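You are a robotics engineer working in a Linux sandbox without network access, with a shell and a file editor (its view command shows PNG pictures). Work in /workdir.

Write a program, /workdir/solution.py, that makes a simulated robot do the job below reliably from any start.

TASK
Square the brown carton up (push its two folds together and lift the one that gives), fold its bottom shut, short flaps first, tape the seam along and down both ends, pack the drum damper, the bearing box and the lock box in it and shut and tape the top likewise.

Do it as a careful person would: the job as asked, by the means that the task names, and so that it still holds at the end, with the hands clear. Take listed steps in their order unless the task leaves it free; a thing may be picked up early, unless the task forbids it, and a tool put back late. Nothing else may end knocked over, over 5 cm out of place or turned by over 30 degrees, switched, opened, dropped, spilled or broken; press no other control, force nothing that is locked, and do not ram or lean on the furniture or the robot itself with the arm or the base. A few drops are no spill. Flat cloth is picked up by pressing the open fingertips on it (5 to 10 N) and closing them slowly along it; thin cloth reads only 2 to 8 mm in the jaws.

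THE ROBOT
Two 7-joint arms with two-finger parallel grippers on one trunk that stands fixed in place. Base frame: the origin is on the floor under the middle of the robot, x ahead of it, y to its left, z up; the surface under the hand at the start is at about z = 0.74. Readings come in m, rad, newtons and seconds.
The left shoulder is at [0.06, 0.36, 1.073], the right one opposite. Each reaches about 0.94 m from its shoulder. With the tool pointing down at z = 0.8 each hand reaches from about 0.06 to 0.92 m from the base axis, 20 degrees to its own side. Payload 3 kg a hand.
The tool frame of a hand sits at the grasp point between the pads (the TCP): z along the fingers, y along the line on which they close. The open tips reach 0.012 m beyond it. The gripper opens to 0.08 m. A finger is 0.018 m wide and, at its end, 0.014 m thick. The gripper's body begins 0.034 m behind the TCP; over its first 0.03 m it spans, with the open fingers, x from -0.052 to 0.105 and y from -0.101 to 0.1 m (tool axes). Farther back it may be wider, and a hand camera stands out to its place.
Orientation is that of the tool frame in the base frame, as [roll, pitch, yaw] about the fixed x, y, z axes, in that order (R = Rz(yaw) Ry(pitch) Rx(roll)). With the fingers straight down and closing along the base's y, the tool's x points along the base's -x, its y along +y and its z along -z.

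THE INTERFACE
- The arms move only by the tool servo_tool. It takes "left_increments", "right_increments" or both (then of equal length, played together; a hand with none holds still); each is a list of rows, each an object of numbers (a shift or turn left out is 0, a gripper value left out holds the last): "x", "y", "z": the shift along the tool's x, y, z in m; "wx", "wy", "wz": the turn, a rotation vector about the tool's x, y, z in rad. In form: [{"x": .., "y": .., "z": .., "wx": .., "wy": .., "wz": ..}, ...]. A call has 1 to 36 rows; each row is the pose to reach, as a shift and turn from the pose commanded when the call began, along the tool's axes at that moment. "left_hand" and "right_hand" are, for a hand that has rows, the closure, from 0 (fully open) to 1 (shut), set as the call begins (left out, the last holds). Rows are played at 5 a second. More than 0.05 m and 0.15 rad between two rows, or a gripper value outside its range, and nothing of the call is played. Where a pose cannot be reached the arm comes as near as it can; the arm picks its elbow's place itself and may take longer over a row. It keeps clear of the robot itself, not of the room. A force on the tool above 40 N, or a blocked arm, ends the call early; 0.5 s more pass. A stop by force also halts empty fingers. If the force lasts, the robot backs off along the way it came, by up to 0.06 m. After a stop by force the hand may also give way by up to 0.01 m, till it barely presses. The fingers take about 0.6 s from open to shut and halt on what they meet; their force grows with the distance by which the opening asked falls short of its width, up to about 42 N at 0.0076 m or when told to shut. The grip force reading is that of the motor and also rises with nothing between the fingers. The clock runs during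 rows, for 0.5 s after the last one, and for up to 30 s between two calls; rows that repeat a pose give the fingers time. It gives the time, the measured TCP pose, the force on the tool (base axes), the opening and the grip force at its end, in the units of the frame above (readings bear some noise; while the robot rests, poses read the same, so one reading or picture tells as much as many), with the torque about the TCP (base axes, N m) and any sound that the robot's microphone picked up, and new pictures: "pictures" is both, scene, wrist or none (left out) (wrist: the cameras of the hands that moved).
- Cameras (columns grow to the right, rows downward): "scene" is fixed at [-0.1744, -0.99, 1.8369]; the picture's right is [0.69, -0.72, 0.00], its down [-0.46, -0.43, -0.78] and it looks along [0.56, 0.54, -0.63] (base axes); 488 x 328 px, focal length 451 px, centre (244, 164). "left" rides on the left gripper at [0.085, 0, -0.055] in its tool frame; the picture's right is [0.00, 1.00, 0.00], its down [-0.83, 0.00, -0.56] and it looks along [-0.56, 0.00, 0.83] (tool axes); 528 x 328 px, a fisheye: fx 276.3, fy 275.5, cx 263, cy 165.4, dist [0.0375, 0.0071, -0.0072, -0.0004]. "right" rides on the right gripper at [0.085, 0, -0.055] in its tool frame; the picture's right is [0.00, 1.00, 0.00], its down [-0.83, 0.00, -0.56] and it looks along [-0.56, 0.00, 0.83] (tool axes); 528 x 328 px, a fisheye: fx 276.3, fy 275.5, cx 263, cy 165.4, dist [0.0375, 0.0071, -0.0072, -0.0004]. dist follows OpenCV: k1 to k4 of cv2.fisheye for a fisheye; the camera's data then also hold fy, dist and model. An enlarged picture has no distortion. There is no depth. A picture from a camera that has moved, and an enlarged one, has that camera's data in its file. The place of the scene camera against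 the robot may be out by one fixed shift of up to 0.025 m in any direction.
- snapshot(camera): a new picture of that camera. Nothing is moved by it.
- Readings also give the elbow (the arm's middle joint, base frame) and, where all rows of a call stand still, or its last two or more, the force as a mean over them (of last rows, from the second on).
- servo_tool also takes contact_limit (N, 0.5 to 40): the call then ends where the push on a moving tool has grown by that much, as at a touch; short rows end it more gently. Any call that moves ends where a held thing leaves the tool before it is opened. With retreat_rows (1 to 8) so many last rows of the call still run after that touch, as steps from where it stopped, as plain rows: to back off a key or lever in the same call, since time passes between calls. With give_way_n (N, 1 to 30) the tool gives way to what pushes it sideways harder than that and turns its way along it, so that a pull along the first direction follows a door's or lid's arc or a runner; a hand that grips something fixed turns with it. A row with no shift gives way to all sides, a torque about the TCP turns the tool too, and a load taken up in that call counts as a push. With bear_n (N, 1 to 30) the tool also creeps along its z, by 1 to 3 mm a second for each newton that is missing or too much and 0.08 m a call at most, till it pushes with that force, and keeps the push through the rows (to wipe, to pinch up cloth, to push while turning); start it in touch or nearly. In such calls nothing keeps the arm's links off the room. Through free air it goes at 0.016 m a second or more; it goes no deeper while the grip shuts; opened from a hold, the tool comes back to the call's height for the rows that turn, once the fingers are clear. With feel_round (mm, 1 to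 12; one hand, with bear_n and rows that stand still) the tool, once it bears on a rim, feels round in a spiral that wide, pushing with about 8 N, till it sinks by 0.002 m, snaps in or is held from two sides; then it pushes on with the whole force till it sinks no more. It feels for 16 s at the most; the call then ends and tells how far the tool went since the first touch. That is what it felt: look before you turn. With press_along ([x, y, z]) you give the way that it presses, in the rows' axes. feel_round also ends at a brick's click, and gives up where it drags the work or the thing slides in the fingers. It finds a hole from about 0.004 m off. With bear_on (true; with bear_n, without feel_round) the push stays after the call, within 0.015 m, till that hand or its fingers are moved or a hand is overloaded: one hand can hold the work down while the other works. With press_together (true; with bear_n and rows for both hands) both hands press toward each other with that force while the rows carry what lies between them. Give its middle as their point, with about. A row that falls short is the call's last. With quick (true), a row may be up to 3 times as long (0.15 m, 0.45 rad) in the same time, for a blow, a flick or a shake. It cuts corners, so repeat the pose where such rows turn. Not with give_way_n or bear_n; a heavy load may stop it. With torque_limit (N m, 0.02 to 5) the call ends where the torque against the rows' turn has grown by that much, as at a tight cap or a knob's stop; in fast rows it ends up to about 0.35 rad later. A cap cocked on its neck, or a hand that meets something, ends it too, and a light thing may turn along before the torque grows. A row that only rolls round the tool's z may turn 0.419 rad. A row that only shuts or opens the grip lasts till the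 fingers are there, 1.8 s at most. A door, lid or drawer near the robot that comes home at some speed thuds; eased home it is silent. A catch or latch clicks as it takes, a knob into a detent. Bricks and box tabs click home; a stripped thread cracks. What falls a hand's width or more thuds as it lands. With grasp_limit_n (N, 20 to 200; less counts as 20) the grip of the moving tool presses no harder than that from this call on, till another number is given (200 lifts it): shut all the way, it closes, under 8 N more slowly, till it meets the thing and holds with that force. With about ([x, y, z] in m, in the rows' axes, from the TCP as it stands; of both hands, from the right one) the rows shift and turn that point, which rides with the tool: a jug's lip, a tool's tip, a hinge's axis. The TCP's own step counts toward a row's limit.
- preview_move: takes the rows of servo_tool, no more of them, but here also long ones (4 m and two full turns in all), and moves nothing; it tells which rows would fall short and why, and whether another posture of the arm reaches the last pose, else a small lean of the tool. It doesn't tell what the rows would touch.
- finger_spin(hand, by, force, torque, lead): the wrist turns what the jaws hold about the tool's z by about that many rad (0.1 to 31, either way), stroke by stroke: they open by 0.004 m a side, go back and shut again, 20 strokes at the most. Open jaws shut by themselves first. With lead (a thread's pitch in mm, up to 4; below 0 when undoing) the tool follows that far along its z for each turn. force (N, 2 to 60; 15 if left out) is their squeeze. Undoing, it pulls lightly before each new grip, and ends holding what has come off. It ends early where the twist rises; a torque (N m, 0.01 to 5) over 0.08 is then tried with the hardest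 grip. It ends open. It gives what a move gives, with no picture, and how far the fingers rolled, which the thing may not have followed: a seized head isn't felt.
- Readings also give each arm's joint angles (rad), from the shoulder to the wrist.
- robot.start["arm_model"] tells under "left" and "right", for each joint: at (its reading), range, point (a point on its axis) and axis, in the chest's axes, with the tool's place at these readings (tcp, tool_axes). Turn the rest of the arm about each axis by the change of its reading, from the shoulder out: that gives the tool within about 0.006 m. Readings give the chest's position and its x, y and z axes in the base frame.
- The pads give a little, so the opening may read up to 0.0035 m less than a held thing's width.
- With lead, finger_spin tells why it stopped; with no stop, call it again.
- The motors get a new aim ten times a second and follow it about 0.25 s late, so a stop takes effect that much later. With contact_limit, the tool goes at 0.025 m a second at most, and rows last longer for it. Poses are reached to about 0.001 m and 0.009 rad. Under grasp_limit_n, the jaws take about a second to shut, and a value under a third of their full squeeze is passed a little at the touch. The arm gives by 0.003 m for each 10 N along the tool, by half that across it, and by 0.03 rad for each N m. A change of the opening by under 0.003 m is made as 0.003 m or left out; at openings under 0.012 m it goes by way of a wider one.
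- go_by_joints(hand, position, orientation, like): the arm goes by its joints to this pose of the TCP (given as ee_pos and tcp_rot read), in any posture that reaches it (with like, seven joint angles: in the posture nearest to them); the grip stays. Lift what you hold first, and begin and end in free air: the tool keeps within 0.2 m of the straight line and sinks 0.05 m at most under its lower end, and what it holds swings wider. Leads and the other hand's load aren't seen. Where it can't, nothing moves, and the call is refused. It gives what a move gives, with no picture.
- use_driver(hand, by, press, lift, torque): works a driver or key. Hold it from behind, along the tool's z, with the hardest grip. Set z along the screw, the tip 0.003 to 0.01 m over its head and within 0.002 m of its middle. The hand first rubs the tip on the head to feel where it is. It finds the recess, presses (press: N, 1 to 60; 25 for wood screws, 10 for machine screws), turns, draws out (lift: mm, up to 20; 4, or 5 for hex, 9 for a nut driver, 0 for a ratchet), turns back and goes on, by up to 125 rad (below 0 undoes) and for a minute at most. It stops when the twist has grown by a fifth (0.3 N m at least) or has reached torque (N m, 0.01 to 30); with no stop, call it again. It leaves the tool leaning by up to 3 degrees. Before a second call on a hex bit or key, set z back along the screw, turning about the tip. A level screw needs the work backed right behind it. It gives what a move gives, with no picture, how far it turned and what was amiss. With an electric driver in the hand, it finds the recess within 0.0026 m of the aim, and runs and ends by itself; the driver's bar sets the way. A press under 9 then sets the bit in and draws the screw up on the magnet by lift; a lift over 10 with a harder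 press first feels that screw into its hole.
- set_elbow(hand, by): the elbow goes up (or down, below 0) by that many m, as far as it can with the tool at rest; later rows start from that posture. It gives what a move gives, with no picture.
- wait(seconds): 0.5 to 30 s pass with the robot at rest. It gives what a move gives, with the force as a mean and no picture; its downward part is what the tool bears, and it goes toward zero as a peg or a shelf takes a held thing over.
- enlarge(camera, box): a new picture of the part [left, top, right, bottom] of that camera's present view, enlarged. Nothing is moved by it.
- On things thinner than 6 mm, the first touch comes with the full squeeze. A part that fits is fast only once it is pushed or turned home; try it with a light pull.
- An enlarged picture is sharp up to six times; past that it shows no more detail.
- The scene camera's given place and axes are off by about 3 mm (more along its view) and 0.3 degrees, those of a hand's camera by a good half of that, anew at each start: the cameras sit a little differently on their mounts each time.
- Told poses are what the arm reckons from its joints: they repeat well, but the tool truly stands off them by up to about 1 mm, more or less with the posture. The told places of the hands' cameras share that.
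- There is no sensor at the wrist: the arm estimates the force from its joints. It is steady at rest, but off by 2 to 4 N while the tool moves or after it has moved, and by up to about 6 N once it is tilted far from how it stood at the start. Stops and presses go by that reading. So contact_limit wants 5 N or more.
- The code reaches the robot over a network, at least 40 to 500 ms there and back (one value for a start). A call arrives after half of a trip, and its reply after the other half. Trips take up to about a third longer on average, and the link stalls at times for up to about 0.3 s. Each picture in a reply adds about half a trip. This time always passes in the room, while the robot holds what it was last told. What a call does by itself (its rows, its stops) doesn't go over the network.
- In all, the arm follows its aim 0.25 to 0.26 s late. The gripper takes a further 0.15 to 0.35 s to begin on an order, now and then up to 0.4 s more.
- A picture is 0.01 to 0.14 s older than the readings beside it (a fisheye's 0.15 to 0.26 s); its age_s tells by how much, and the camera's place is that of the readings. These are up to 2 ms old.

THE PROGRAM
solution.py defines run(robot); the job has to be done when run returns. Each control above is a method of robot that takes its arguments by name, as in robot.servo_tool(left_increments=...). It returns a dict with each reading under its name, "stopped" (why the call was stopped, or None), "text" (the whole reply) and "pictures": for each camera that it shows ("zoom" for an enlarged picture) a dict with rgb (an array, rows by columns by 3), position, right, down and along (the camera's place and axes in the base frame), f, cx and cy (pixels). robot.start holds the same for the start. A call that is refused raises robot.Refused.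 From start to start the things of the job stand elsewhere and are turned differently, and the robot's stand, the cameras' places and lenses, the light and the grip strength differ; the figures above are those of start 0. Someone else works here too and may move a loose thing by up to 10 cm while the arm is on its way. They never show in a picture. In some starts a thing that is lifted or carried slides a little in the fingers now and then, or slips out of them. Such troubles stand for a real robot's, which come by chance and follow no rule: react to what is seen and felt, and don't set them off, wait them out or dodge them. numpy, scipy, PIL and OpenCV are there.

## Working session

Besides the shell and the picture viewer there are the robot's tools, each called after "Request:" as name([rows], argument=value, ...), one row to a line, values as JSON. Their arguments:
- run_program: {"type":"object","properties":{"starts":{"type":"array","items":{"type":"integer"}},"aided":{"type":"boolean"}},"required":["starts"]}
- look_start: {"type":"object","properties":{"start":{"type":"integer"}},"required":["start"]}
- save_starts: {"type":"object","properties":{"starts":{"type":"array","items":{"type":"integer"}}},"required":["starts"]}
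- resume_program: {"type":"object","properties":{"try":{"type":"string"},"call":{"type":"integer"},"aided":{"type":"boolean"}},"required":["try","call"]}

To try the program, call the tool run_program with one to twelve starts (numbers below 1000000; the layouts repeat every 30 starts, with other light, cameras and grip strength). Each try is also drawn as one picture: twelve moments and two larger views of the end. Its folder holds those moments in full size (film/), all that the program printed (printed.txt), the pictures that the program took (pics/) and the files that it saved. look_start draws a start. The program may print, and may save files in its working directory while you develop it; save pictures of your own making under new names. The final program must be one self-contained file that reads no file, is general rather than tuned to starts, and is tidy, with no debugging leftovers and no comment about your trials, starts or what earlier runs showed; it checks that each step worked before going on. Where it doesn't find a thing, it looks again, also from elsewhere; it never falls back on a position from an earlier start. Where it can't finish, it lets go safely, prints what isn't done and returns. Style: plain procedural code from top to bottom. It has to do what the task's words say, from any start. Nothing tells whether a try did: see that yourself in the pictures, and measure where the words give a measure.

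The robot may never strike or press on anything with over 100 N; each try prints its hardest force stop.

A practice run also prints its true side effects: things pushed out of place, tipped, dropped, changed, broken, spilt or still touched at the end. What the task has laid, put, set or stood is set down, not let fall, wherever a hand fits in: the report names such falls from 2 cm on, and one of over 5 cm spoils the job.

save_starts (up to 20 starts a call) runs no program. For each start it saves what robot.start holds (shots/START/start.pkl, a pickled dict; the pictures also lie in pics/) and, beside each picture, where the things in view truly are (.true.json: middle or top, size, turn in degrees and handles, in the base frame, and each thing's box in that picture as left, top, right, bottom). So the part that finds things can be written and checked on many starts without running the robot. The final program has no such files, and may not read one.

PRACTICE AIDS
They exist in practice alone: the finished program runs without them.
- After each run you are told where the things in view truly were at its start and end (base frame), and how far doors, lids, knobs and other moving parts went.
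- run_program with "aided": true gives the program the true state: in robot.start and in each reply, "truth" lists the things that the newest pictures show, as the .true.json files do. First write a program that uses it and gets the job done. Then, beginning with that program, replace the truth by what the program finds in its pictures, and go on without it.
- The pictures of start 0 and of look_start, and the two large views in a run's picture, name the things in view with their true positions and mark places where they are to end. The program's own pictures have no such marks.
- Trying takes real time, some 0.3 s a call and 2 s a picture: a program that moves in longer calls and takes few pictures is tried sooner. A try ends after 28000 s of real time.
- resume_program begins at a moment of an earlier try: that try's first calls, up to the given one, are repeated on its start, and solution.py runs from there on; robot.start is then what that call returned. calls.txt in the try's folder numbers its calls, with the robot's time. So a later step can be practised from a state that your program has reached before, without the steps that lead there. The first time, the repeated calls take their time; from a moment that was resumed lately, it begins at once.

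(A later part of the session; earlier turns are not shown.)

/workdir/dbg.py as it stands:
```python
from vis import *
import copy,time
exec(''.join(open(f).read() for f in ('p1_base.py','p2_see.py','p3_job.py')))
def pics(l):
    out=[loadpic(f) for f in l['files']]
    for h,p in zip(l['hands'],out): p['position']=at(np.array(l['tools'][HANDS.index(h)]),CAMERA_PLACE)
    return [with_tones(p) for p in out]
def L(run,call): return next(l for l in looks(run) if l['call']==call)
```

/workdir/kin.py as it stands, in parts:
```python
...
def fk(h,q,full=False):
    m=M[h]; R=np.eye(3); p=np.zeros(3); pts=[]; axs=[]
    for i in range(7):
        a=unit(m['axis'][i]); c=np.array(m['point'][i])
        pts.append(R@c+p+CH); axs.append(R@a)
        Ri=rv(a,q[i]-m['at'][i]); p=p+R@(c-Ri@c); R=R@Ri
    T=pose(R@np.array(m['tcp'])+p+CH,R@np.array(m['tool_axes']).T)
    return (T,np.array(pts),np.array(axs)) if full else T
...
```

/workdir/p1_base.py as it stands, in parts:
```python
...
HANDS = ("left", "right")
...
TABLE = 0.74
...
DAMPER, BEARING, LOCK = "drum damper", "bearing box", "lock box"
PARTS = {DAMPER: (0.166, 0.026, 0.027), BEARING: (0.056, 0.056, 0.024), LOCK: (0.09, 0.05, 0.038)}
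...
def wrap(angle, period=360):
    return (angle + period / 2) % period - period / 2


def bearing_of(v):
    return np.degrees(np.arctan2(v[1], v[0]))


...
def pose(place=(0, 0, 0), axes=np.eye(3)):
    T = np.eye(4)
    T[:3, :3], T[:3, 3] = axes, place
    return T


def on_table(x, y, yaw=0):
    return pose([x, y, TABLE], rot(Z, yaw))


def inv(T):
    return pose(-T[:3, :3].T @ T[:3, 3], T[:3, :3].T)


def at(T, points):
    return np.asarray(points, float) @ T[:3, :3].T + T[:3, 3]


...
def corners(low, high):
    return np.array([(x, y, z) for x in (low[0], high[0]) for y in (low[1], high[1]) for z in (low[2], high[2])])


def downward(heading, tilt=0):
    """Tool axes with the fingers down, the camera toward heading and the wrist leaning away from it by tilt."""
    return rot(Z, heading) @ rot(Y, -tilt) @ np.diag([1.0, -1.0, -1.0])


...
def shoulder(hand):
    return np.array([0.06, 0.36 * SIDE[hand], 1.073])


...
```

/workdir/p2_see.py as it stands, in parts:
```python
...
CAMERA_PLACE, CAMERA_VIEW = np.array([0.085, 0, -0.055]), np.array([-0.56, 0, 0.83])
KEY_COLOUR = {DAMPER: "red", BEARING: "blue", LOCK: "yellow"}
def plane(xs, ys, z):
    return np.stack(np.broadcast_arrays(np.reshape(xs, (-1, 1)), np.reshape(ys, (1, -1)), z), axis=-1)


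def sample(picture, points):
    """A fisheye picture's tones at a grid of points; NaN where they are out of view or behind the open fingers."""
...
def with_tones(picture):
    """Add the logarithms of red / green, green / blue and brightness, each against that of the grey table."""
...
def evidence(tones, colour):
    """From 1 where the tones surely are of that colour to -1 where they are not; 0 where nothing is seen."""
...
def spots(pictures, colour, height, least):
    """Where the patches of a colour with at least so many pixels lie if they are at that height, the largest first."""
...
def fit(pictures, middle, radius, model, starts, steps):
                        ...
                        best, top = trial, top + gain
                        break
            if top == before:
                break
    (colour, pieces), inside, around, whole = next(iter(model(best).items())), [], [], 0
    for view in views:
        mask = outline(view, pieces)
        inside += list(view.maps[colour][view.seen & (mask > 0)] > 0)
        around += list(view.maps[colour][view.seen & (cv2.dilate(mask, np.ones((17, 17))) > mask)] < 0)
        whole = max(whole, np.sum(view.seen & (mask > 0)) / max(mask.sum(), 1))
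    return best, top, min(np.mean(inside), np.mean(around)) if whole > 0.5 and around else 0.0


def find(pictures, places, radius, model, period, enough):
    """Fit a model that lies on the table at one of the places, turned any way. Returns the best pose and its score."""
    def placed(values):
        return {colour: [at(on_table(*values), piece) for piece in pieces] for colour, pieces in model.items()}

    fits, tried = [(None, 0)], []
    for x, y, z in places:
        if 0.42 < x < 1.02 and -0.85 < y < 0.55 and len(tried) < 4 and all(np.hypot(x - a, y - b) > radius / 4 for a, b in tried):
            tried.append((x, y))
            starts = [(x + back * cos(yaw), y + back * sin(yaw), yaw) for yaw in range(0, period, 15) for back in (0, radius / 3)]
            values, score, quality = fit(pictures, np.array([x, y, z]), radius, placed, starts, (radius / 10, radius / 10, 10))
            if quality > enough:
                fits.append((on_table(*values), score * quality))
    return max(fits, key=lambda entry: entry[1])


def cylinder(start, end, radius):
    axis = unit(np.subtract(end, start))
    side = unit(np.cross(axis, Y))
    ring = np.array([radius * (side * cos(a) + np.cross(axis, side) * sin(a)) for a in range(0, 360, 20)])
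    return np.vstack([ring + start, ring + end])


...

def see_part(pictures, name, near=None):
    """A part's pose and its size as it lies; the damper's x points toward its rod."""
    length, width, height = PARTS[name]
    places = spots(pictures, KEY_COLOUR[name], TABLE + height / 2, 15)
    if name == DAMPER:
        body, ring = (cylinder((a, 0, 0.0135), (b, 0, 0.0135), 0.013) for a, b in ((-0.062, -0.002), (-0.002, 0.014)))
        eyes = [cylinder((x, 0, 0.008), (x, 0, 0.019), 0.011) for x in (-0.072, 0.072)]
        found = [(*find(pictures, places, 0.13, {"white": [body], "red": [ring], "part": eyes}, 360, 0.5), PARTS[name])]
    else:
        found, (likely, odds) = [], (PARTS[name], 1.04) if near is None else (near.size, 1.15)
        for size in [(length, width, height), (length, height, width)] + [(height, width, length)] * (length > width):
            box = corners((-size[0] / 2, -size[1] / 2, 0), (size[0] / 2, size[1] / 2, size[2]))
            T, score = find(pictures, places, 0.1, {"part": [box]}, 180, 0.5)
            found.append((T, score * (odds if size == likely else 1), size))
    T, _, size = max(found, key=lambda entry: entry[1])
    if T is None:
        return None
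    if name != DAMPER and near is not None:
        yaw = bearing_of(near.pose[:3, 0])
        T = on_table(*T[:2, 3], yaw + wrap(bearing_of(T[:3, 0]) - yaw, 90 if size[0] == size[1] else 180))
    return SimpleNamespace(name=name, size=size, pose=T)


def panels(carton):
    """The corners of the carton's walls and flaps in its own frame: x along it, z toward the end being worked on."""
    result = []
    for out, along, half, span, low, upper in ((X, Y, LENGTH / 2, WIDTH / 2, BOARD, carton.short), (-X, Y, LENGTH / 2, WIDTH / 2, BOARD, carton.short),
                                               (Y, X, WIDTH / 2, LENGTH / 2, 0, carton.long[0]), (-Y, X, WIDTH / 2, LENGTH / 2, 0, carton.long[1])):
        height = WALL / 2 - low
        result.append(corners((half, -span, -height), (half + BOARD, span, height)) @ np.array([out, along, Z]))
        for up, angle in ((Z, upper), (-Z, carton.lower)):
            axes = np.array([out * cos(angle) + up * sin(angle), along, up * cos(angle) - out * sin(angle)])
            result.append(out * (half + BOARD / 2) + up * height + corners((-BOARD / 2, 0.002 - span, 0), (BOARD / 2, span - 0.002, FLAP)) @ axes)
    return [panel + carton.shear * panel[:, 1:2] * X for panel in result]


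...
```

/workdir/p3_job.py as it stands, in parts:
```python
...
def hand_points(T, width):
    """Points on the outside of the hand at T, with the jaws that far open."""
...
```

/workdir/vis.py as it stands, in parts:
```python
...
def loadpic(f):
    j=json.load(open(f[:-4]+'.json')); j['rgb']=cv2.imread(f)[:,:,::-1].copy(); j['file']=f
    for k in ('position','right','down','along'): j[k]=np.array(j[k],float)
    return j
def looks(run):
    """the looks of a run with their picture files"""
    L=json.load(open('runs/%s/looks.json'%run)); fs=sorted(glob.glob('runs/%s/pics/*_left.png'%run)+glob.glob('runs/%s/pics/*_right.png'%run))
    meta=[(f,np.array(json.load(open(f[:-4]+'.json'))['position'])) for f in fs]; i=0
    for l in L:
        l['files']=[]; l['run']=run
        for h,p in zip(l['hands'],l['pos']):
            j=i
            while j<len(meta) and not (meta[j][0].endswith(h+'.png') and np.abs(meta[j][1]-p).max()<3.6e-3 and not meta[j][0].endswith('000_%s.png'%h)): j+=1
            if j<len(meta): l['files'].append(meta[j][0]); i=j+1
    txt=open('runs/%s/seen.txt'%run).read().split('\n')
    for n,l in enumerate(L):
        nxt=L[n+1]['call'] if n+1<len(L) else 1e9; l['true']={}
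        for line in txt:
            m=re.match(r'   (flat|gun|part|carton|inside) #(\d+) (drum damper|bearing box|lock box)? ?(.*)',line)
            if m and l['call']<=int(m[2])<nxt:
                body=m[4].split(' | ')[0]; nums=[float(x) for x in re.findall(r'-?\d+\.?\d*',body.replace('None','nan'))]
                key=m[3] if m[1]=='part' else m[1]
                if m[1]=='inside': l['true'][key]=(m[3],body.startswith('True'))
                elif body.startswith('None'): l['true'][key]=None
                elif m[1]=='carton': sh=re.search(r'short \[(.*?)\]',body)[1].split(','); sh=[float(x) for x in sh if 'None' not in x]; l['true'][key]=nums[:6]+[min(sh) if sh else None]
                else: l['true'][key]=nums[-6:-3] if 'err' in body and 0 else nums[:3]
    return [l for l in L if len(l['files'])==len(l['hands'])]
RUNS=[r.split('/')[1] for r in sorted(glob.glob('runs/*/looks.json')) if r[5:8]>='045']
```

```bash
cd /workdir && python3 - <<'E'
from dbg import *
def stretch(hand,T):
    x,y,z=at(inv(T),shoulder(hand)); return np.hypot(np.hypot(x,y)-0.088,z+0.21)
for c in [(0.899,0.088,-24),(0.905,0.147,-16),(0.948,0.223,-15),(0.96,0.1,-16),(0.98,0.15,-16),(0.96,0.02,-24),(0.93,0.0,-24),(0.95,-0.05,-1),(0.94,0.21,-35),(0.95,0.17,8)]:
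    P=on_table(*c); out=[]
    for back,tilt,h in ((0.037,38,0.026),(0.037,48,0.026),(0.04,56,0.028),(0.043,62,0.031),(0.043,66,0.033)):
        T=P@pose([-back,0,h],downward(0,tilt))
        out.append('%.3f/%.3f'%(min(stretch(hd,T) for hd in HANDS),hand_points(T,0.07)[:,2].min()-TABLE))
    print(c,'%.3f'%min(np.linalg.norm(P[:3,3]+[0,0,.019]-shoulder(h)) for h in HANDS),out)
import kin
M=kin.M['left']; print(M['range'])
q=np.array(M['at']); 
for q4 in (0.105,0.3,0.47,0.6,0.7,0.8,0.9,1.0):
    q[3]=q4; T,P,W=kin.fk('left',q,True); print(q4,round(np.linalg.norm(P[5]-P[1]),4),round(stretch('left',T),4))
E
```

```text
(0.899, 0.088, -24) 0.936 ['0.676/0.011', '0.672/0.011', '0.671/0.008', '0.672/0.004', '0.674/0.002']
(0.905, 0.147, -16) 0.926 ['0.665/0.011', '0.661/0.011', '0.662/0.008', '0.664/0.004', '0.669/0.002']
(0.948, 0.223, -15) 0.952 ['0.692/0.011', '0.687/0.011', '0.686/0.008', '0.687/0.004', '0.690/0.002']
(0.96, 0.1, -16) 0.988 ['0.728/0.011', '0.723/0.011', '0.722/0.008', '0.724/0.004', '0.729/0.002']
(0.98, 0.15, -16) 0.995 ['0.735/0.011', '0.730/0.011', '0.728/0.008', '0.730/0.004', '0.734/0.002']
(0.96, 0.02, -24) 1.012 ['0.753/0.011', '0.747/0.011', '0.746/0.008', '0.747/0.004', '0.751/0.002']
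(0.93, 0.0, -24) 0.993 ['0.733/0.011', '0.728/0.011', '0.727/0.008', '0.728/0.004', '0.733/0.002']
(0.95, -0.05, -1) 0.993 ['0.740/0.011', '0.733/0.011', '0.727/0.008', '0.724/0.004', '0.723/0.002']
(0.94, 0.21, -35) 0.946 ['0.696/0.011', '0.688/0.011', '0.683/0.008', '0.679/0.004', '0.678/0.002']
(0.95, 0.17, 8) 0.963 ['0.709/0.011', '0.702/0.011', '0.697/0.008', '0.693/0.004', '0.693/0.002']
[[-2.86234, 2.86234], [-1.72788, 1.72788], [-2.86234, 2.86234], [0.10472, 3.03687], [-2.86234, 2.86234], [-0.57596, 3.12414], [-3.64774, 2.07694]]
0.105 0.7078 0.7064
0.3 0.7169 0.7158
0.47 0.7194 0.7185
0.6 0.7178 0.7171
0.7 0.7146 0.714
0.8 0.7095 0.7091
0.9 0.7027 0.7025
1.0 0.6942 0.6941
```

```bash
cd /workdir && cp p2_see.py p2_old.py && python3 - <<'E'
s=open('p2_see.py').read()
old=s[s.index('def see_part('):s.index('def panels(')]
new='''def without_others(picture, name):
    """The picture with the carton and the other boxes blanked out, since they may touch or hide the part."""
    tones = picture["tones"]
    others = cv2.morphologyEx(np.uint8(evidence(tones, "card") > 0), cv2.MORPH_OPEN, np.ones((11, 11)))
    for colour in {"blue", "yellow"} - {KEY_COLOUR[name]}:
        for patch in cv2.findContours(np.uint8(evidence(tones, colour) > 0), cv2.RETR_EXTERNAL, cv2.CHAIN_APPROX_SIMPLE)[0]:
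            if len(patch) > 12:
                cv2.fillConvexPoly(others, cv2.convexHull(patch), 1)
    return dict(picture, tones=np.where(cv2.dilate(others, np.ones((3, 3)))[..., None], np.float32(np.nan), tones))


def see_part(pictures, name, near=None):
    """A part's pose and its size as it lies; the damper's x points toward its rod. A box that shows its label on top lies flat."""
    length, width, height = PARTS[name]
    pictures = [without_others(picture, name) for picture in pictures]
    places = spots(pictures, KEY_COLOUR[name], TABLE + height / 2, 15)
    if name == DAMPER:
        body, ring = (cylinder((a, 0, 0.0135), (b, 0, 0.0135), 0.013) for a, b in ((-0.062, -0.002), (-0.002, 0.014)))
        eyes = [cylinder((x, 0, 0.008), (x, 0, 0.019), 0.011) for x in (-0.072, 0.072)]
        found = [(*find(pictures, places, 0.13, {"white": [body], "red": [ring], "part": eyes}, 360, 0.5), PARTS[name])]
    else:
        found, (likely, odds) = [], (PARTS[name], 1.04) if near is None else (near.size, 1.1)
        for size in [(length, width, height), (length, height, width)] + [(height, width, length)] * (length > width):
            box = corners((-size[0] / 2, -size[1] / 2, 0), (size[0] / 2, size[1] / 2, size[2]))
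            T, score = find(pictures, places, 0.1, {"part": [box]}, 180, 0.5)
            top = plane(*(np.linspace(-0.3, 0.3, 7) * side for side in size[:2]), size[2])
            if size == PARTS[name] or T is not None and sum(evidence(sample(picture, at(T, top)), KEY_COLOUR[name]).mean() for picture in pictures) > 0.3:
                found.append((T, score * (odds if size == likely else 1), size))
    T, _, size = max(found, key=lambda entry: entry[1])
    if T is None:
        return None
    if name != DAMPER and near is not None:
        yaw = bearing_of(near.pose[:3, 0])
        T = on_table(*T[:2, 3], yaw + wrap(bearing_of(T[:3, 0]) - yaw, 90 if size[0] == size[1] else 180))
    return SimpleNamespace(name=name, size=size, pose=T)


'''
s=s.replace(old,new)
s=s.replace("(cv2.dilate(mask, np.ones((17, 17))) > mask)] < 0)","(cv2.dilate(mask, np.ones((25, 25))) > cv2.dilate(mask, np.ones((11, 11))))] < 0)")
s=s.replace("fits.append((on_table(*values), score * quality))","fits.append((on_table(*values), score * min(quality, 0.8)))")
open('p2_see.py','w').write(s)
E
cat > evp.py <<'E'
"""part finding on all logged looks: python3 evp.py BLUR SHARD"""
import sys
from dbg import *
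import dbg
blur=float(sys.argv[1]); shard=int(sys.argv[2]); every=int(sys.argv[3]) if len(sys.argv)>3 else 1
Q=[]; _fit=dbg.fit
def f(*a): r=_fit(*a); Q.append(round(float(r[2]),2)); return r
dbg.fit=f
E_=[]; n=0
for run in [r for r in RUNS if r>='054'][shard::2]:
    txt=open('runs/%s/seen.txt'%run).read()
    for l in looks(run):
        for name in PARTS:
            if not re.search(r'part #%d %s'%(l['call'],name),txt): continue
            t=l['truth'].get(name)
            if not t or t['centre'][2]>0.79: continue
            n+=1
            if n%every and t.get('tilt',0)==0: continue
            ps=[loadpic(x) for x in l['files']]
            for h,p in zip(l['hands'],ps):
                p['position']=at(np.array(l['tools'][HANDS.index(h)]),CAMERA_PLACE)
                if blur: p['rgb']=cv2.GaussianBlur(p['rgb'],(0,0),blur)
            ps=[with_tones(p) for p in ps]; Q.clear(); t0=time.process_time()
            v=dbg.see_part(ps,name); h=2*(t['centre'][2]-TABLE); tag=(run[1:],l['call'],name[:4],len(ps),'h%.3f'%h,t.get('tilt'))
            if v is None: print(*tag,'NONE',np.round(t['centre'][:2],2),Q); continue
            e=np.linalg.norm(v.pose[:2,3]-t['centre'][:2])*1000; a=wrap(bearing_of(v.pose[:3,0])-t['yaw'],90)
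            E_.append((len(ps),e,abs(a),max(Q),time.process_time()-t0))
            if abs(v.size[2]-h)>0.004 or e>(10 if len(ps)==2 else 4.5) or abs(a)>(7 if len(ps)==2 else 4) or max(Q)<0.65: print(*tag,v.size,'err %.1f %.1f'%(e,a),Q)
E_=np.array(E_)
for k in (1,2): x=E_[E_[:,0]==k]; print(k,len(x),'mean',x.mean(0).round(2),'max',x.max(0).round(2),'minq',x[:,3].min())
E
(timeout 550 python3 evp.py 0 0 > e0.txt 2>&1 & timeout 550 python3 evp.py 0 1 > e1.txt 2>&1; wait); cat e0.txt e1.txt | cut -c1-160
```

```text
55_start32 259 lock 2 h0.090 90 (0.038, 0.05, 0.09) err 2.8 10.1 [0.91, 0.92, 0.85, 0.84, 0.96, 0.96]
55_start36 8 drum 1 h0.026 0 (0.166, 0.026, 0.027) err 9.1 -2.2 [0.81]
56_start32 243 lock 2 h0.090 90 (0.038, 0.05, 0.09) err 3.8 9.4 [0.91, 0.9, 0.84, 0.84, 0.96, 0.96]
59_start68 358 lock 1 h0.038 0 (0.09, 0.05, 0.038) err 3.2 -5.0 [0.99, 0.86, 0.91]
59_start68 385 lock 1 h0.038 0 (0.09, 0.05, 0.038) err 3.0 -5.0 [1.0, 0.85, 0.92]
59_start68 486 lock 1 h0.038 0 (0.09, 0.05, 0.038) err 3.9 -5.0 [0.99, 0.86, 0.91]
1 107 mean [1.   2.17 0.86 0.91 0.07] max [1.   9.06 5.   1.   0.09] minq 0.74
2 61 mean [2.   2.88 2.4  0.94 0.1 ] max [ 2.    7.43 10.1   1.    0.18] minq 0.73
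55_start48 32 drum 1 h0.026 0 (0.166, 0.026, 0.027) err 11.3 1.4 [0.81]
55_start48 227 drum 1 h0.026 0 (0.166, 0.026, 0.027) err 2.0 1.0 [0.61]
57_start33 21 lock 1 h0.038 0 (0.09, 0.05, 0.038) err 5.6 1.0 [0.93, 0.42, 0.78]
57_start36 8 drum 1 h0.026 0 (0.166, 0.026, 0.027) err 8.6 -2.2 [0.82]
59_start62 8 drum 1 h0.026 0 (0.166, 0.026, 0.027) err 4.8 -0.1 [0.8]
59_start69 264 bear 2 h0.024 180 (0.056, 0.056, 0.024) err 94.0 40.6 [0.8, 0.87]
1 73 mean [1.   2.18 0.52 0.91 0.07] max [ 1.   11.31  2.2   1.    0.09] minq 0.61
2 49 mean [2.   4.84 2.44 0.92 0.11] max [ 2.   93.98 40.6   1.    0.19] minq 0.72
```

```bash
cd /workdir && grep -h "part #8 drum" runs/055_start36/seen.txt runs/059_start62/seen.txt; grep -h "part #32 \|part #227 " runs/055_start48/seen.txt;  grep -h "part #21 " runs/057_start33/seen.txt; python3 - <<'E'
from dbg import *
tiles=[]
for run,c,name,i in (('055_start36',8,DAMPER,0),('055_start48',32,DAMPER,0),('055_start48',227,DAMPER,0),('059_start69',264,BEARING,0),('059_start69',264,BEARING,1),('057_start33',21,LOCK,0)):
    p=pics(L(run,c))[i]; q=without_others(p,name); im=p['rgb'][:,:,::-1].copy(); m=np.isnan(q['tones'][...,0]); im[m]=im[m]//2+np.uint8([0,100,0])
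    im[evidence(q['tones'],KEY_COLOUR[name])>0]=(255,0,255); tiles.append(im)
cv2.imwrite('m.png',np.vstack([np.hstack(tiles[:3]),np.hstack(tiles[3:])]))
E
```

```text
   part #8 drum damper true [0.761, 0.06] -41 err [5.0, -7.5] mm -2.2 deg
   part #8 drum damper true [0.714, 0.029] 2 err [-3.9, -2.8] mm -0.1 deg
   part #32 drum damper true [0.752, 0.07] -37 err [10.6, -4.1] mm 1.4 deg
   part #227 drum damper true [0.709, 0.431] -1 err [0.2, -2.0] mm 1.0 deg
   part #21 lock box true [0.905, 0.147] -16 err [5.2, 2.2] mm 1.0 deg
```

View /workdir/m.png

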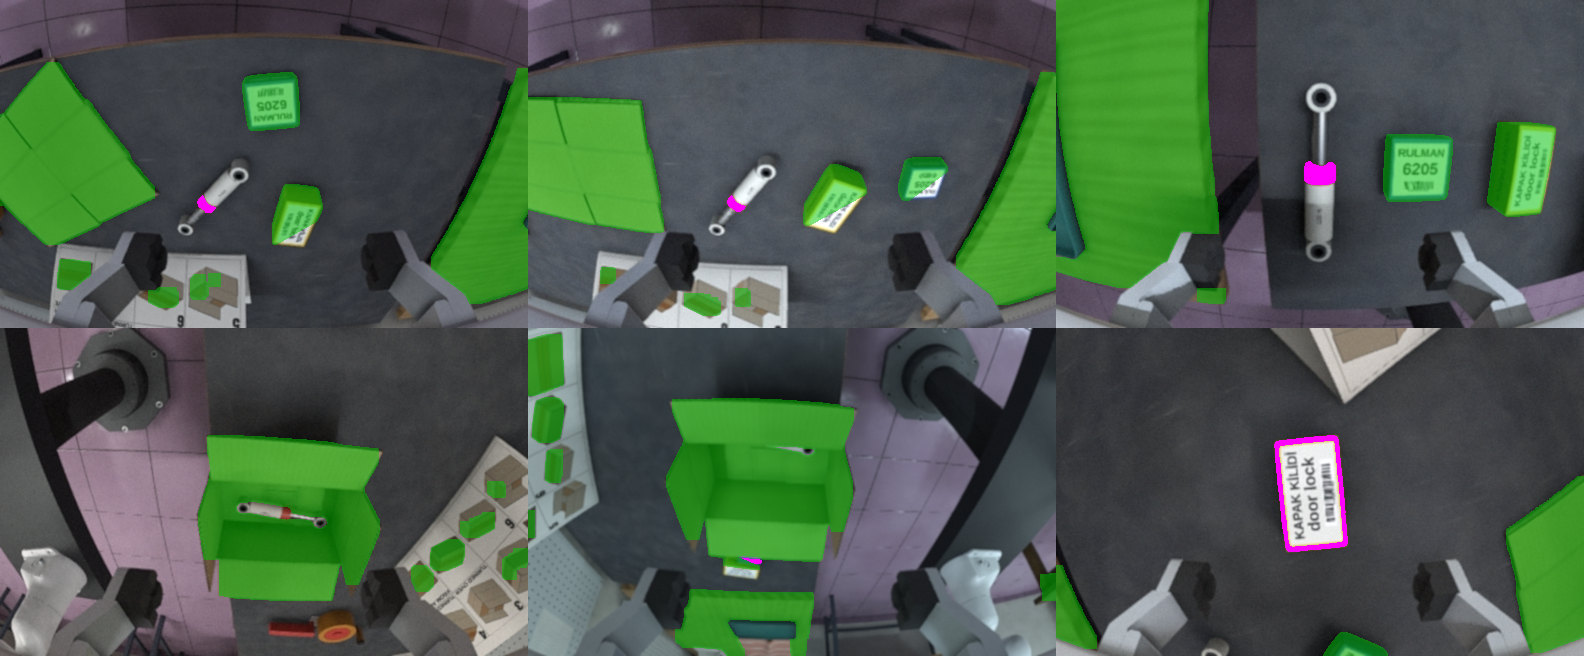

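```bash
cd /workdir && (timeout 550 python3 evp.py 1.0 0 > e0.txt 2>&1 & timeout 550 python3 evp.py 1.0 1 > e1.txt 2>&1; wait); cat e0.txt e1.txt | cut -c1-130 | grep -v "drum 1" | awk '/NONE/||/mean/||!/0.05, 0.038\) err [0-6]\./' | head -30
```

```text
56_start32 243 lock 2 h0.090 90 (0.038, 0.05, 0.09) err 3.9 10.7 [0.92, 0.91, 0.84, 0.84, 0.97, 0.97]
1 107 mean [1.   2.05 0.9  0.9  0.07] max [1.   5.75 5.6  1.   0.14] minq 0.75
2 61 mean [2.   3.03 2.52 0.94 0.11] max [ 2.   8.5 10.7  1.   0.2] minq 0.73
59_start69 264 bear 2 h0.024 180 (0.056, 0.056, 0.024) err 88.3 -12.0 [0.86, 0.87]
1 73 mean [1.   2.09 0.5  0.92 0.07] max [1.   8.95 1.5  1.   0.09] minq 0.61
2 49 mean [2.   4.57 2.06 0.92 0.11] max [ 2.   88.29 12.    1.    0.19] minq 0.73
```

```bash
cd /workdir && awk '/^#(8[89]|9[0-9]|10[0-9]|11[0-3]) /' runs/059_start62/moves.txt | cut -c1-175; grep "carton #\(8\|9\|11\)" runs/059_start62/seen.txt | cut -c1-260
```

```text
#88 t179 stand_by:563 l [0.6135, 0.1097, 1.0977] F[3.0, 2.0, -1.0] w0.0799 r [0.6154, -0.2693, 1.1002] F[1.0, -0.0, -2.0] w0.0799
#92 t183 press_short_flaps:965 r [0.6589, -0.1222, 1.028] F[-0.0, -1.0, 1.0] w0.0799
#93 t184 press_short_flaps:966 r [0.6586, -0.1216, 0.973] F[0.0, -0.0, -0.0] w0.0799
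#94 t186 press_short_flaps:967 r [0.659, -0.1213, 0.9292] F[-1.0, -1.0, 2.0] w0.0799
#95 t188 fold_long_flap:1015 l [0.6566, 0.04, 1.0551] F[2.0, 0.0, 0.0] w0.0640
#96 t190 fold_long_flap:1016 l [0.6568, 0.0204, 1.009] F[1.0, 2.0, -1.0] w0.0640
#97 t196 fold_long_flap:1017 l [0.659, -0.0422, 0.9355] F[1.0, 6.0, 6.0] w0.0640
#98 t197 lift_to:244 r [0.6592, -0.1211, 1.047] F[-1.0, 1.0, -1.0] w0.0799
#99 t199 fold_long_flap:1015 r [0.7093, -0.2005, 1.0579] F[1.0, 1.0, -1.0] w0.0640
#100 t200 fold_long_flap:1016 r [0.7089, -0.1801, 1.0109] F[2.0, -1.0, -0.0] w0.0640
#101 t207 fold_long_flap:1017 r [0.7119, -0.1213, 0.947] F[-2.0, -8.0, 21.0] w0.0640
#102 t208 fold_long_flaps:1039 l [0.6573, -0.0051, 0.9793] F[1.0, 0.0, -2.0] w0.0640
#103 t209 fold_long_flaps:1040 l [0.6161, 0.0346, 1.0287] F[1.0, -0.0, -2.0] w0.0640
#104 t214 fold_long_flaps:1041 l [0.5858, -0.0508, 1.029] F[3.0, -0.0, -2.0] w0.0799
#105 t216 fold_long_flaps:1042 l [0.5843, -0.08, 0.9726] F[-6.0, 10.0, 23.0] w0.0799
#106 t217 fold_long_flaps:1043 l [0.584, -0.0822, 0.9729] F[-0.0, 0.0, 4.0] w0.0677 stopped in row 2 (left hand): the force on the tool passed its limit at 46 N (the readings 
#107 t218 back_off:249 l [0.5596, -0.0807, 1.0315] F[3.0, 2.0, -2.0] w0.0677 r [0.7108, -0.1496, 1.0045] F[-1.0, -1.0, 0.0] w0.0640
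#108 t219 lift_to:244 l [0.5598, -0.0807, 1.0482] F[2.0, 0.0, -3.0] w0.0677 r [0.7119, -0.1499, 1.0499] F[1.0, 0.0, -0.0] w0.0640
#109 t222 stand_by:563 l [0.6144, 0.1117, 1.0985] F[1.0, 0.0, -1.0] w0.0795 r [0.6161, -0.2702, 1.1004] F[1.0, 1.0, -0.0] w0.0799
#110 t224 straighten:260 l [0.6146, 0.1101, 1.0994] F[1.0, 1.0, -1.0] w0.0795 Q4 [0.23, 0.13, 0.16, 1.85, 0.16, 1.1, -1.25]
   carton #81 [0.6452, -0.078] yaw -0.6 shear 0.01 long [0.0, 0.0] dz -0.0002 tip 0.0 short [66.1, 65.4] other [0.9, 0.8, 0.0, -0.0] | SEEN [0.6471, -0.0771] yaw -1.0 shear 0.02 long [0.0, 0.0]
   carton #91 [0.655, -0.08] yaw 0.1 shear 0.02 long [0.0, -0.0] dz -0.0002 tip 0.0 short [66.0, 65.3] other [0.9, 0.8, 0.0, -0.0] | SEEN [0.6586, -0.08] yaw 0.2 shear 0.02 long [0.0, 0.0]
   carton #113 [0.6565, -0.1298] yaw 2.4 shear 0.02 long [4.0, 1.0] dz -0.0002 tip 0.0 short [66.0, 65.4] other [0.0, 0.8, -0.0, -0.0] | SEEN [0.6595, -0.126] yaw 2.8 shear 0.03 long [10.0, -3.0]
```

```bash
cd /workdir && for s in 60 62 65 68 69 70; do echo "$s: $(grep -E "press_short_flaps:967|fold_long_flap:1017|fold_long_flaps:1042" runs/059_start$s/moves.txt | head -4 | awk '{printf "%s %s%s%s %s%s%s | ", $4,$5,$6,$7,$8,$9,$10}')"; done; grep -h "carton #" runs/059_start60/seen.txt | cut -c1-230 | sed -n 3,5p; ls runs/059_start62/film; grep -n "^9[4-9]\b\|^10[0-6]\b" runs/059_start62/calls.txt | head -3
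```

```text
60: r [0.6562,-0.1216,0.9286] F[-1.0,1.0,3.0] | l [0.6566,-0.0453,0.9386] F[-1.0,-0.0,7.0] | r [0.7065,-0.1159,0.937] F[1.0,0.0,7.0] | l [0.5847,-0.0806,0.9633] F[-0.0,1.0,-0.0] | 
62: r [0.659,-0.1213,0.9292] F[-1.0,-1.0,2.0] | l [0.659,-0.0422,0.9355] F[1.0,6.0,6.0] | r [0.7119,-0.1213,0.947] F[-2.0,-8.0,21.0] | l [0.5843,-0.08,0.9726] F[-6.0,10.0,23.0] | 
65: r [0.6567,-0.1189,0.9287] F[2.0,0.0,4.0] | l [0.6561,-0.0416,0.9376] F[0.0,1.0,9.0] | r [0.7068,-0.1123,0.9369] F[2.0,-2.0,5.0] | l [0.5839,-0.0773,0.9628] F[-0.0,-1.0,2.0] | 
68: r [0.6566,-0.1211,0.9284] F[1.0,0.0,2.0] | l [0.6562,-0.0456,0.9382] F[2.0,0.0,8.0] | r [0.7061,-0.1148,0.9372] F[-1.0,0.0,6.0] | l [0.5847,-0.0804,0.9639] F[-1.0,0.0,2.0] | 
69: r [0.6576,-0.1213,0.9289] F[0.0,0.0,0.0] | l [0.6585,-0.0445,0.9389] F[-0.0,-4.0,9.0] | r [0.7077,-0.1151,0.936] F[-1.0,-1.0,5.0] | l [0.5864,-0.0791,0.9631] F[0.0,-0.0,4.0] | 
70: r [0.6603,-0.1204,0.9283] F[-2.0,0.0,3.0] | l [0.662,-0.0444,0.938] F[1.0,0.0,7.0] | r [0.7107,-0.1154,0.9371] F[-2.0,-0.0,8.0] | l [0.5897,-0.079,0.9623] F[2.0,1.0,-0.0] | 
   carton #82 [0.6456, -0.0802] yaw -0.1 shear 0.01 long [0.0, 0.0] dz -0.0002 tip 0.0 short [64.9, 65.1] other [1.0, 1.0, 0.0, -0.0] | SEEN [0.6451, -0.08] yaw 0.0 shear 0.00 long [0.0, 0.0]
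   carton #93 [0.6557, -0.08] yaw 0.1 shear 0.02 long [0.0, 0.0] dz -0.0002 tip 0.0 short [64.8, 65.0] other [0.9, 1.0, 0.0, -0.0] | SEEN [0.6563, -0.08] yaw -0.1 shear 0.02 long [0.0, 0.0]
   carton #175 [0.6565, -0.089] yaw 1.7 shear 0.04 long [90.0, 90.0] dz -0.0002 tip 0.0 short [89.9, 89.9] other [2.0, 1.4, 0.0, -0.0] | SEEN [0.6566, -0.0888] yaw 1.8 shear 0.04 long [82.0, 82.0]
00_0s.png
01_37s.png
02_62s.png
03_102s.png
04_135s.png
05_197s.png
06_252s.png
07_348s.png
08_435s.png
09_600s.png
10_711s.png
11_796s.png
94:94 186.3 s servo_tool
95:95 188.3 s servo_tool
96:96 189.6 s servo_tool
```

```bash
cd /workdir && python3 - <<'E'
import cv2,numpy as np
from vis import *
a=cv2.imread('runs/059_start62/film/05_197s.png'); print(a.shape)
ls=[l for l in looks('059_start62') if l['call'] in (91,113)]
t=[cv2.imread(f) for l in ls for f in l['files']]
top=cv2.resize(a,(int(a.shape[1]*656/a.shape[0]),656))
cv2.imwrite('m.png',np.hstack([top,np.vstack([t[0],t[2]])]))
E
```

```text
(400, 640, 3)
```

View /workdir/m.png

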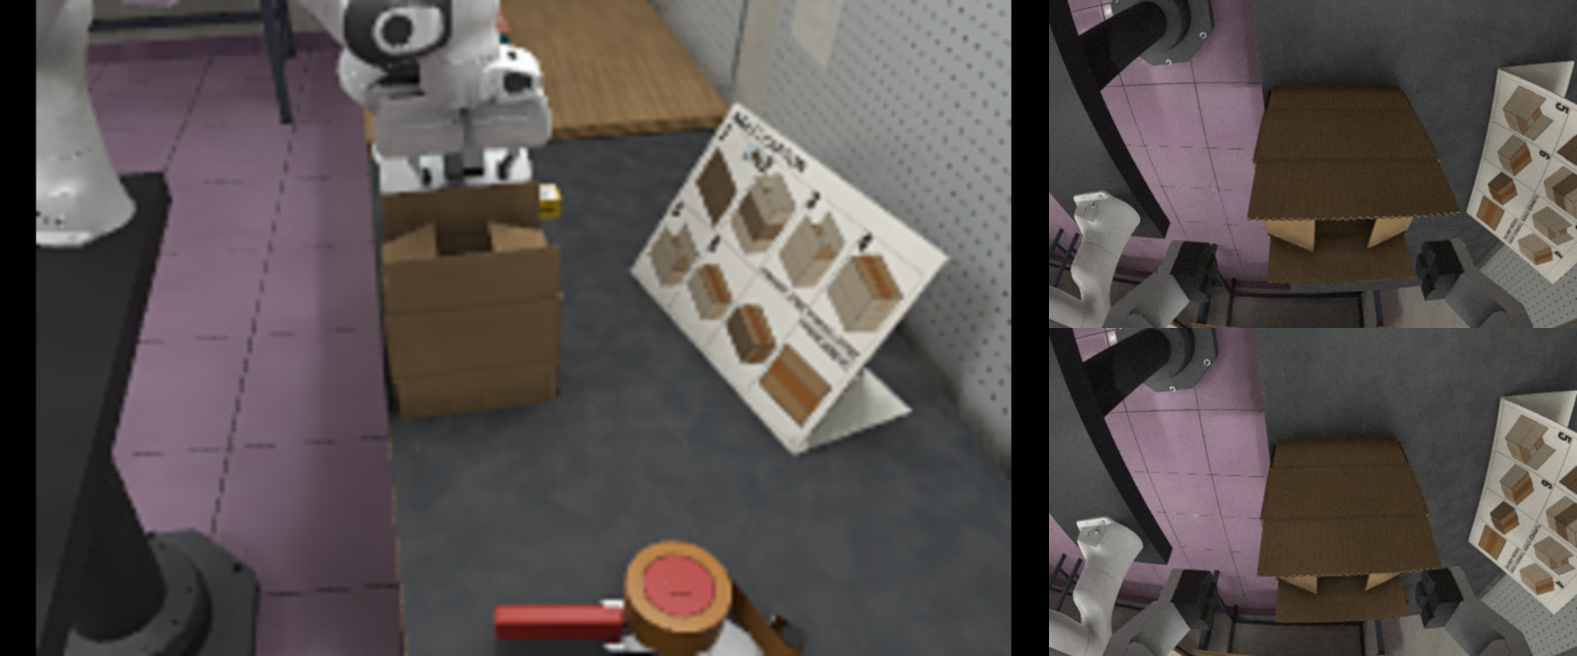

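```bash
cd /workdir && awk '/== taping the top/{f=1} f' runs/059_start60/moves.txt | grep -E " roll:|bear_down" | sed -E 's/ r \[[^]]*\]//; s/stops so.*//; s/ t[0-9]+ / /' | cut -c1-135 | head -56; grep "carton #" runs/059_start60/seen.txt | tail -4 | cut -c1-230
```

```text
#312 roll:1275 F[3.1, 0.8, -3.1] w0.0221 aim [116.0, -50.5] lag [6.1, 1.4]
#313 roll:1275 F[2.8, -0.2, -3.5] w0.0221 aim [112.0, -50.5] lag [7.5, 1.7] heard: rip
#314 roll:1275 F[4.2, 0.6, -4.1] w0.0221 aim [112.0, -40.5] lag [7.5, 1.2]
#315 roll:1275 F[1.8, -0.3, -2.4] w0.0221 aim [112.0, 8.0] lag [2.0, 1.5] heard: rip, rip
#316 roll:1275 F[-0.7, -0.3, -2.7] w0.0221 aim [99.0, 15.0] lag [1.2, 1.4]
#317 roll:1275 F[0.8, -1.8, 3.9] w0.0221 aim [99.0, 11.5] lag [1.2, 3.3] heard: rip
#318 roll:1275 F[1.0, -0.3, 4.1] w0.0221 aim [80.0, 11.5] lag [1.1, 3.5] heard: rip
#319 roll:1275 F[0.7, -1.9, 3.6] w0.0221 aim [55.0, 11.5] lag [1.0, 3.6] heard: rip
#320 roll:1275 F[0.2, -0.5, 3.8] w0.0221 aim [20.0, 11.5] lag [1.4, 3.4] heard: rip
#323 bear_down:1024 l [0.6726, -0.0225, 0.8596] F[-2.0, 1.0, 6.0] w0.0639
#324 bear_down:1024 l [0.6727, -0.0225, 0.8596] F[-3.0, 2.0, 7.0] w0.0643
#325 bear_down:1024 l [0.6729, -0.0226, 0.8595] F[-3.0, 2.0, 9.0] w0.0643
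#326 roll:1275 F[1.3, -0.1, 4.8] w0.0221 aim [-34.5, 10.8] lag [2.4, 4.0] heard: rip, rip, rip
#327 roll:1275 F[-0.3, -0.3, 3.1] w0.0221 aim [-100.0, 10.0] lag [3.8, 4.1] heard: rip, rip, rip, rip
#328 roll:1275 F[-1.7, -2.0, -3.7] w0.0218 aim [-125.0, -12.0] lag [-0.1, -0.7]
#329 roll:1275 F[-5.0, -1.4, -3.7] w0.0221 aim [-121.0, -12.0] lag [-0.9, -1.2]
#330 roll:1275 F[-5.9, -1.0, -3.6] w0.0221 aim [-119.0, -12.0] lag [-2.4, -1.4] heard: rip
#331 roll:1275 F[-7.2, -0.2, -3.5] w0.0221 aim [-117.0, -12.0] lag [-2.9, -2.2]
#332 roll:1275 F[-6.8, 1.1, -2.4] w0.0224 aim [-115.0, -12.0] lag [-3.0, -2.5] heard: rip
#333 roll:1275 F[-5.6, -0.7, -2.8] w0.0228 aim [-113.0, -12.0] lag [-3.1, -1.8]
#334 roll:1275 F[-5.7, -1.0, -3.1] w0.0231 aim [-111.0, -12.0] lag [-3.0, -2.1]
#335 roll:1275 F[-6.7, -0.8, -3.6] w0.0235 aim [-109.0, -12.0] lag [-3.4, -2.2]
#366 bear_down:1024 l [0.5831, -0.0834, 0.86] F[-2.0, 2.0, 10.0] w0.0520
#384 roll:1275 F[1.9, 0.3, -4.4] w0.0221 aim [116.0, -50.5] lag [4.3, -2.5]
#385 roll:1275 F[3.6, -0.2, -3.8] w0.0221 aim [112.0, -50.5] lag [7.0, -1.6] heard: rip
#386 roll:1275 F[4.9, -0.3, -4.2] w0.0221 aim [112.0, -40.5] lag [6.7, -2.0] heard: snap, rip
#387 roll:1275 F[3.2, -0.1, -1.6] w0.0221 aim [112.0, 8.0] lag [2.3, -1.6] heard: rip
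#388 roll:1275 F[1.5, -1.2, 2.5] w0.0221 aim [99.0, 15.0] lag [1.0, -0.4] heard: rip
#389 roll:1275 F[1.9, -1.5, 9.2] w0.0221 aim [99.0, 11.5] lag [1.0, 3.0]
#390 roll:1275 F[2.0, -0.5, 10.5] w0.0221 aim [80.0, 11.5] lag [1.8, 3.3] heard: rip
#391 roll:1275 F[1.7, -0.3, 8.8] w0.0221 aim [80.0, 11.5] lag [1.8, 2.7]
#392 roll:1275 F[1.4, -0.3, 7.5] w0.0221 aim [55.0, 11.5] lag [1.9, 2.7] heard: rip
#393 roll:1275 F[1.8, -0.3, 8.8] w0.0218 aim [20.0, 11.5] lag [2.1, 2.4] heard: rip
#396 bear_down:1024 l [0.6741, -0.0258, 0.8596] F[-4.0, 2.0, 8.0] w0.0636
#397 roll:1275 F[1.3, -0.7, 9.3] w0.0221 aim [-34.5, 10.8] lag [5.3, 2.9] heard: rip, rip, rip
#398 roll:1275 F[-0.4, -1.6, 5.5] w0.0221 aim [-100.0, 10.0] lag [5.2, 2.6] heard: rip, rip, rip, rip
#399 roll:1275 F[-1.3, -0.9, -4.1] w0.0221 aim [-125.0, -12.0] lag [0.2, -2.8]
#400 roll:1275 F[-4.4, -1.3, -5.0] w0.0221 aim [-121.0, -12.0] lag [-0.9, -3.5]
#401 roll:1275 F[-6.0, -1.6, -3.8] w0.0221 aim [-119.0, -12.0] lag [-2.3, -3.9] heard: rip
#402 roll:1275 F[-5.1, -0.8, -3.0] w0.0221 aim [-117.0, -12.0] lag [-2.2, -4.4] heard: rip
#403 roll:1275 F[-5.8, -0.3, -2.7] w0.0224 aim [-115.0, -12.0] lag [-3.2, -4.9]
#404 roll:1275 F[-5.6, -0.6, -3.3] w0.0228 aim [-113.0, -12.0] lag [-2.7, -4.9]
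#405 roll:1275 F[-6.4, -0.9, -3.3] w0.0231 aim [-111.0, -12.0] lag [-2.6, -4.5]
#406 roll:1275 F[-6.0, -0.4, -3.9] w0.0235 aim [-109.0, -12.0] lag [-2.9, -4.8]
#436 bear_down:1024 l [0.584, -0.0837, 0.8597] F[-1.0, 2.0, 12.0] w0.0520
#455 roll:1275 F[4.4, 0.6, -3.4] w0.0221 aim [116.0, -50.5] lag [3.8, -0.4] heard: rip
#456 roll:1275 F[5.5, 0.8, -3.1] w0.0221 aim [112.0, -50.5] lag [3.7, -0.4]
#457 roll:1275 F[5.9, 0.1, -4.5] w0.0221 aim [112.0, -50.5] lag [3.9, -0.5]
#458 roll:1275 F[6.4, -0.1, -4.4] w0.0224 aim [112.0, -50.5] lag [4.4, -0.3]
#459 roll:1275 F[4.4, -0.4, -4.7] w0.0224 aim [112.0, -40.5] lag [4.2, -0.9] heard: snap, rip
#460 roll:1275 F[1.5, -0.2, -2.1] w0.0224 aim [112.0, 8.0] lag [-0.5, -0.8] heard: rip, rip
#461 roll:1275 F[-0.1, -0.7, -0.1] w0.0221 aim [99.0, 15.0] lag [-2.9, -0.0]
#462 roll:1275 F[0.3, -1.1, 7.1] w0.0221 aim [99.0, 11.5] lag [-2.6, 3.2] heard: rip
#463 roll:1275 F[1.1, -0.4, 6.7] w0.0221 aim [80.0, 11.5] lag [-1.5, 3.2] heard: rip
#464 roll:1275 F[0.6, -0.4, 6.1] w0.0221 aim [55.0, 11.5] lag [-2.2, 3.1] heard: rip
#465 roll:1275 F[1.5, 1.5, 7.1] w0.0221 aim [20.0, 11.5] lag [-1.1, 3.2] heard: rip
   carton #271 [0.653, -0.079] yaw -0.6 shear -0.04 long [-72.0, -69.0] dz 0.0002 tip 0.1 short [0.2, 0.0] other [90.0, 89.9, 89.7, 89.7] | SEEN [0.6526, -0.0792] yaw -0.4 shear -0.02 long [-74.0, -70.0]
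   carton #354 [0.6555, -0.0825] yaw -0.8 shear -0.03 long [90.0, 90.0] dz 0.0001 tip 0.0 short [89.9, 89.9] other [90.0, 90.0, 89.7, 89.7] | SEEN [0.655, -0.083] yaw -0.4 shear -0.02 long [90.0, 82.0]
   carton #424 [0.6567, -0.083] yaw -0.6 shear -0.03 long [90.0, 90.0] dz 0.0000 tip 0.1 short [89.8, 89.8] other [90.0, 90.0, 89.7, None] | SEEN [0.6562, -0.083] yaw -0.4 shear -0.02 long [90.0, 78.0]
   carton #501 [0.6583, -0.083] yaw -0.6 shear -0.03 long [90.0, 90.0] dz 0.0000 tip 0.1 short [89.7, 89.7] other [90.0, 90.0, 89.7, None] | SEEN [0.6574, -0.0825] yaw -0.4 shear -0.02 long [90.0, 78.0]
```

```bash
cd /workdir && cat > v/near.py <<'E'
import glob,re,sys
for d in sorted(sum([glob.glob('runs/%s_start*'%r) for r in sys.argv[1:]],[])):
    out=[]
    for line in open(d+'/moves.txt'):
        m=re.search(r'roll:\d+ r \[.*?\] F\[(.*?), .*?\] w0\.0(\d+) aim \[(.*?), (.*?)\] lag \[(.*?), .*?\](.*)',line)
        if m and float(m[3])<-105:
            if float(m[3])==-125: f0=float(m[1]); l0=float(m[5]); out.append('\n   '); continue
            if out: out.append('%d%s:%.1f/%.1f/%s%s'%(-float(m[3])-100,'' if m[4]=='-12.0' else 'v',f0-float(m[1]),l0-float(m[5]),m[2][1:],'r'*m[6].count('rip')+'S'*m[6].count('snap')))
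    print(d[5:],*out)
E
python3 v/near.py 059
```

```text
059_start60 
    21:0.6/0.0/18 19:0.2/0.1/18 17:0.4/-0.1/18 15:-0.2/0.2/18 13:1.7/1.7/18 11:4.6/2.4/21 9:4.6/3.4/21r 7:4.9/4.0/21 17v:3.8/3.4/24r 17v:4.0/3.3/24 18v:1.6/0.2/24S 
    21:3.3/0.8/21 19:4.2/2.3/21r 17:5.5/2.8/21 15:5.1/2.9/24r 13:3.9/3.0/28 11:4.0/2.9/31 9:5.0/3.3/35 
    21:3.1/1.1/21 19:4.7/2.5/21r 17:3.8/2.4/21r 15:4.5/3.4/24 13:4.3/2.9/28 11:5.1/2.8/31 9:4.7/3.1/35 
    21:1.1/0.2/18 19:1.8/0.4/18 17:4.3/1.6/21 15:4.6/2.9/21r 13:5.5/3.2/21r 11:5.3/3.2/24 9:4.9/3.7/28 7:5.0/3.6/31 17v:5.4/3.2/31r 17v:4.0/3.6/31rS 18v:3.1/0.8/31S
059_start62 
    21:1.2/0.3/18 19:3.0/2.0/18 17:5.0/3.0/18r 15:5.7/3.6/18 13:6.8/3.9/18 11:7.1/4.3/22r 17v:6.5/4.1/22r 17v:6.1/3.8/22 18v:2.1/2.0/22S 
    21:2.3/1.8/18 19:4.5/2.7/18r 17:5.3/3.6/18 15:5.7/4.4/18 13:5.2/4.4/22r 11:6.8/5.2/26 9:7.4/4.8/26 17v:6.0/4.7/29r 17v:5.9/4.6/29rS 18v:3.8/3.1/29rS
059_start63
059_start65 
    21:2.4/1.0/20 19:3.8/2.1/20r 17:6.0/2.9/20 15:6.5/3.6/20 13:6.9/4.1/20 11:7.3/4.4/20 17v:6.8/3.9/20r 17v:5.9/3.9/20 18v:3.0/2.4/20S 
    21:4.2/2.8/20r 19:5.7/4.0/20 17:6.3/4.8/20 15:7.9/5.5/20 17v:6.9/5.3/20r 17v:6.9/5.2/20rS 18v:2.8/3.4/20S
059_start68 
    21:-1.0/-0.3/18 19:-1.8/-0.2/18 17:-2.1/-0.1/18 15:-1.6/0.1/18 13:1.4/1.6/18 11:3.5/2.7/18r 9:4.1/3.5/20 7:4.7/4.5/20 17v:3.6/3.2/21r 17v:2.0/3.1/22 18v:2.0/1.2/22S
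059_start69 
    21:2.3/-0.2/20 19:3.8/1.7/20r 17:5.2/2.8/20 15:5.7/3.2/20 13:6.9/4.0/20 11:7.1/4.4/21 17v:5.7/3.4/21r 17v:5.0/3.1/21 18v:2.8/1.1/23S
059_start70 
    21:-0.1/0.1/18 19:3.0/0.7/18 17:4.1/1.7/18r 15:6.0/2.6/18 13:6.2/3.8/18 11:6.8/4.2/18 9:7.2/4.9/21 17v:6.1/3.9/21r 17v:5.9/4.1/21 18v:4.0/2.5/21S 
    21:3.6/2.5/18r 19:4.5/3.5/18 17:5.8/4.6/18 15:7.3/5.1/21r 17v:4.7/4.4/21r 17v:4.6/4.3/21rS 18v:3.0/2.2/21S
059_start72
```

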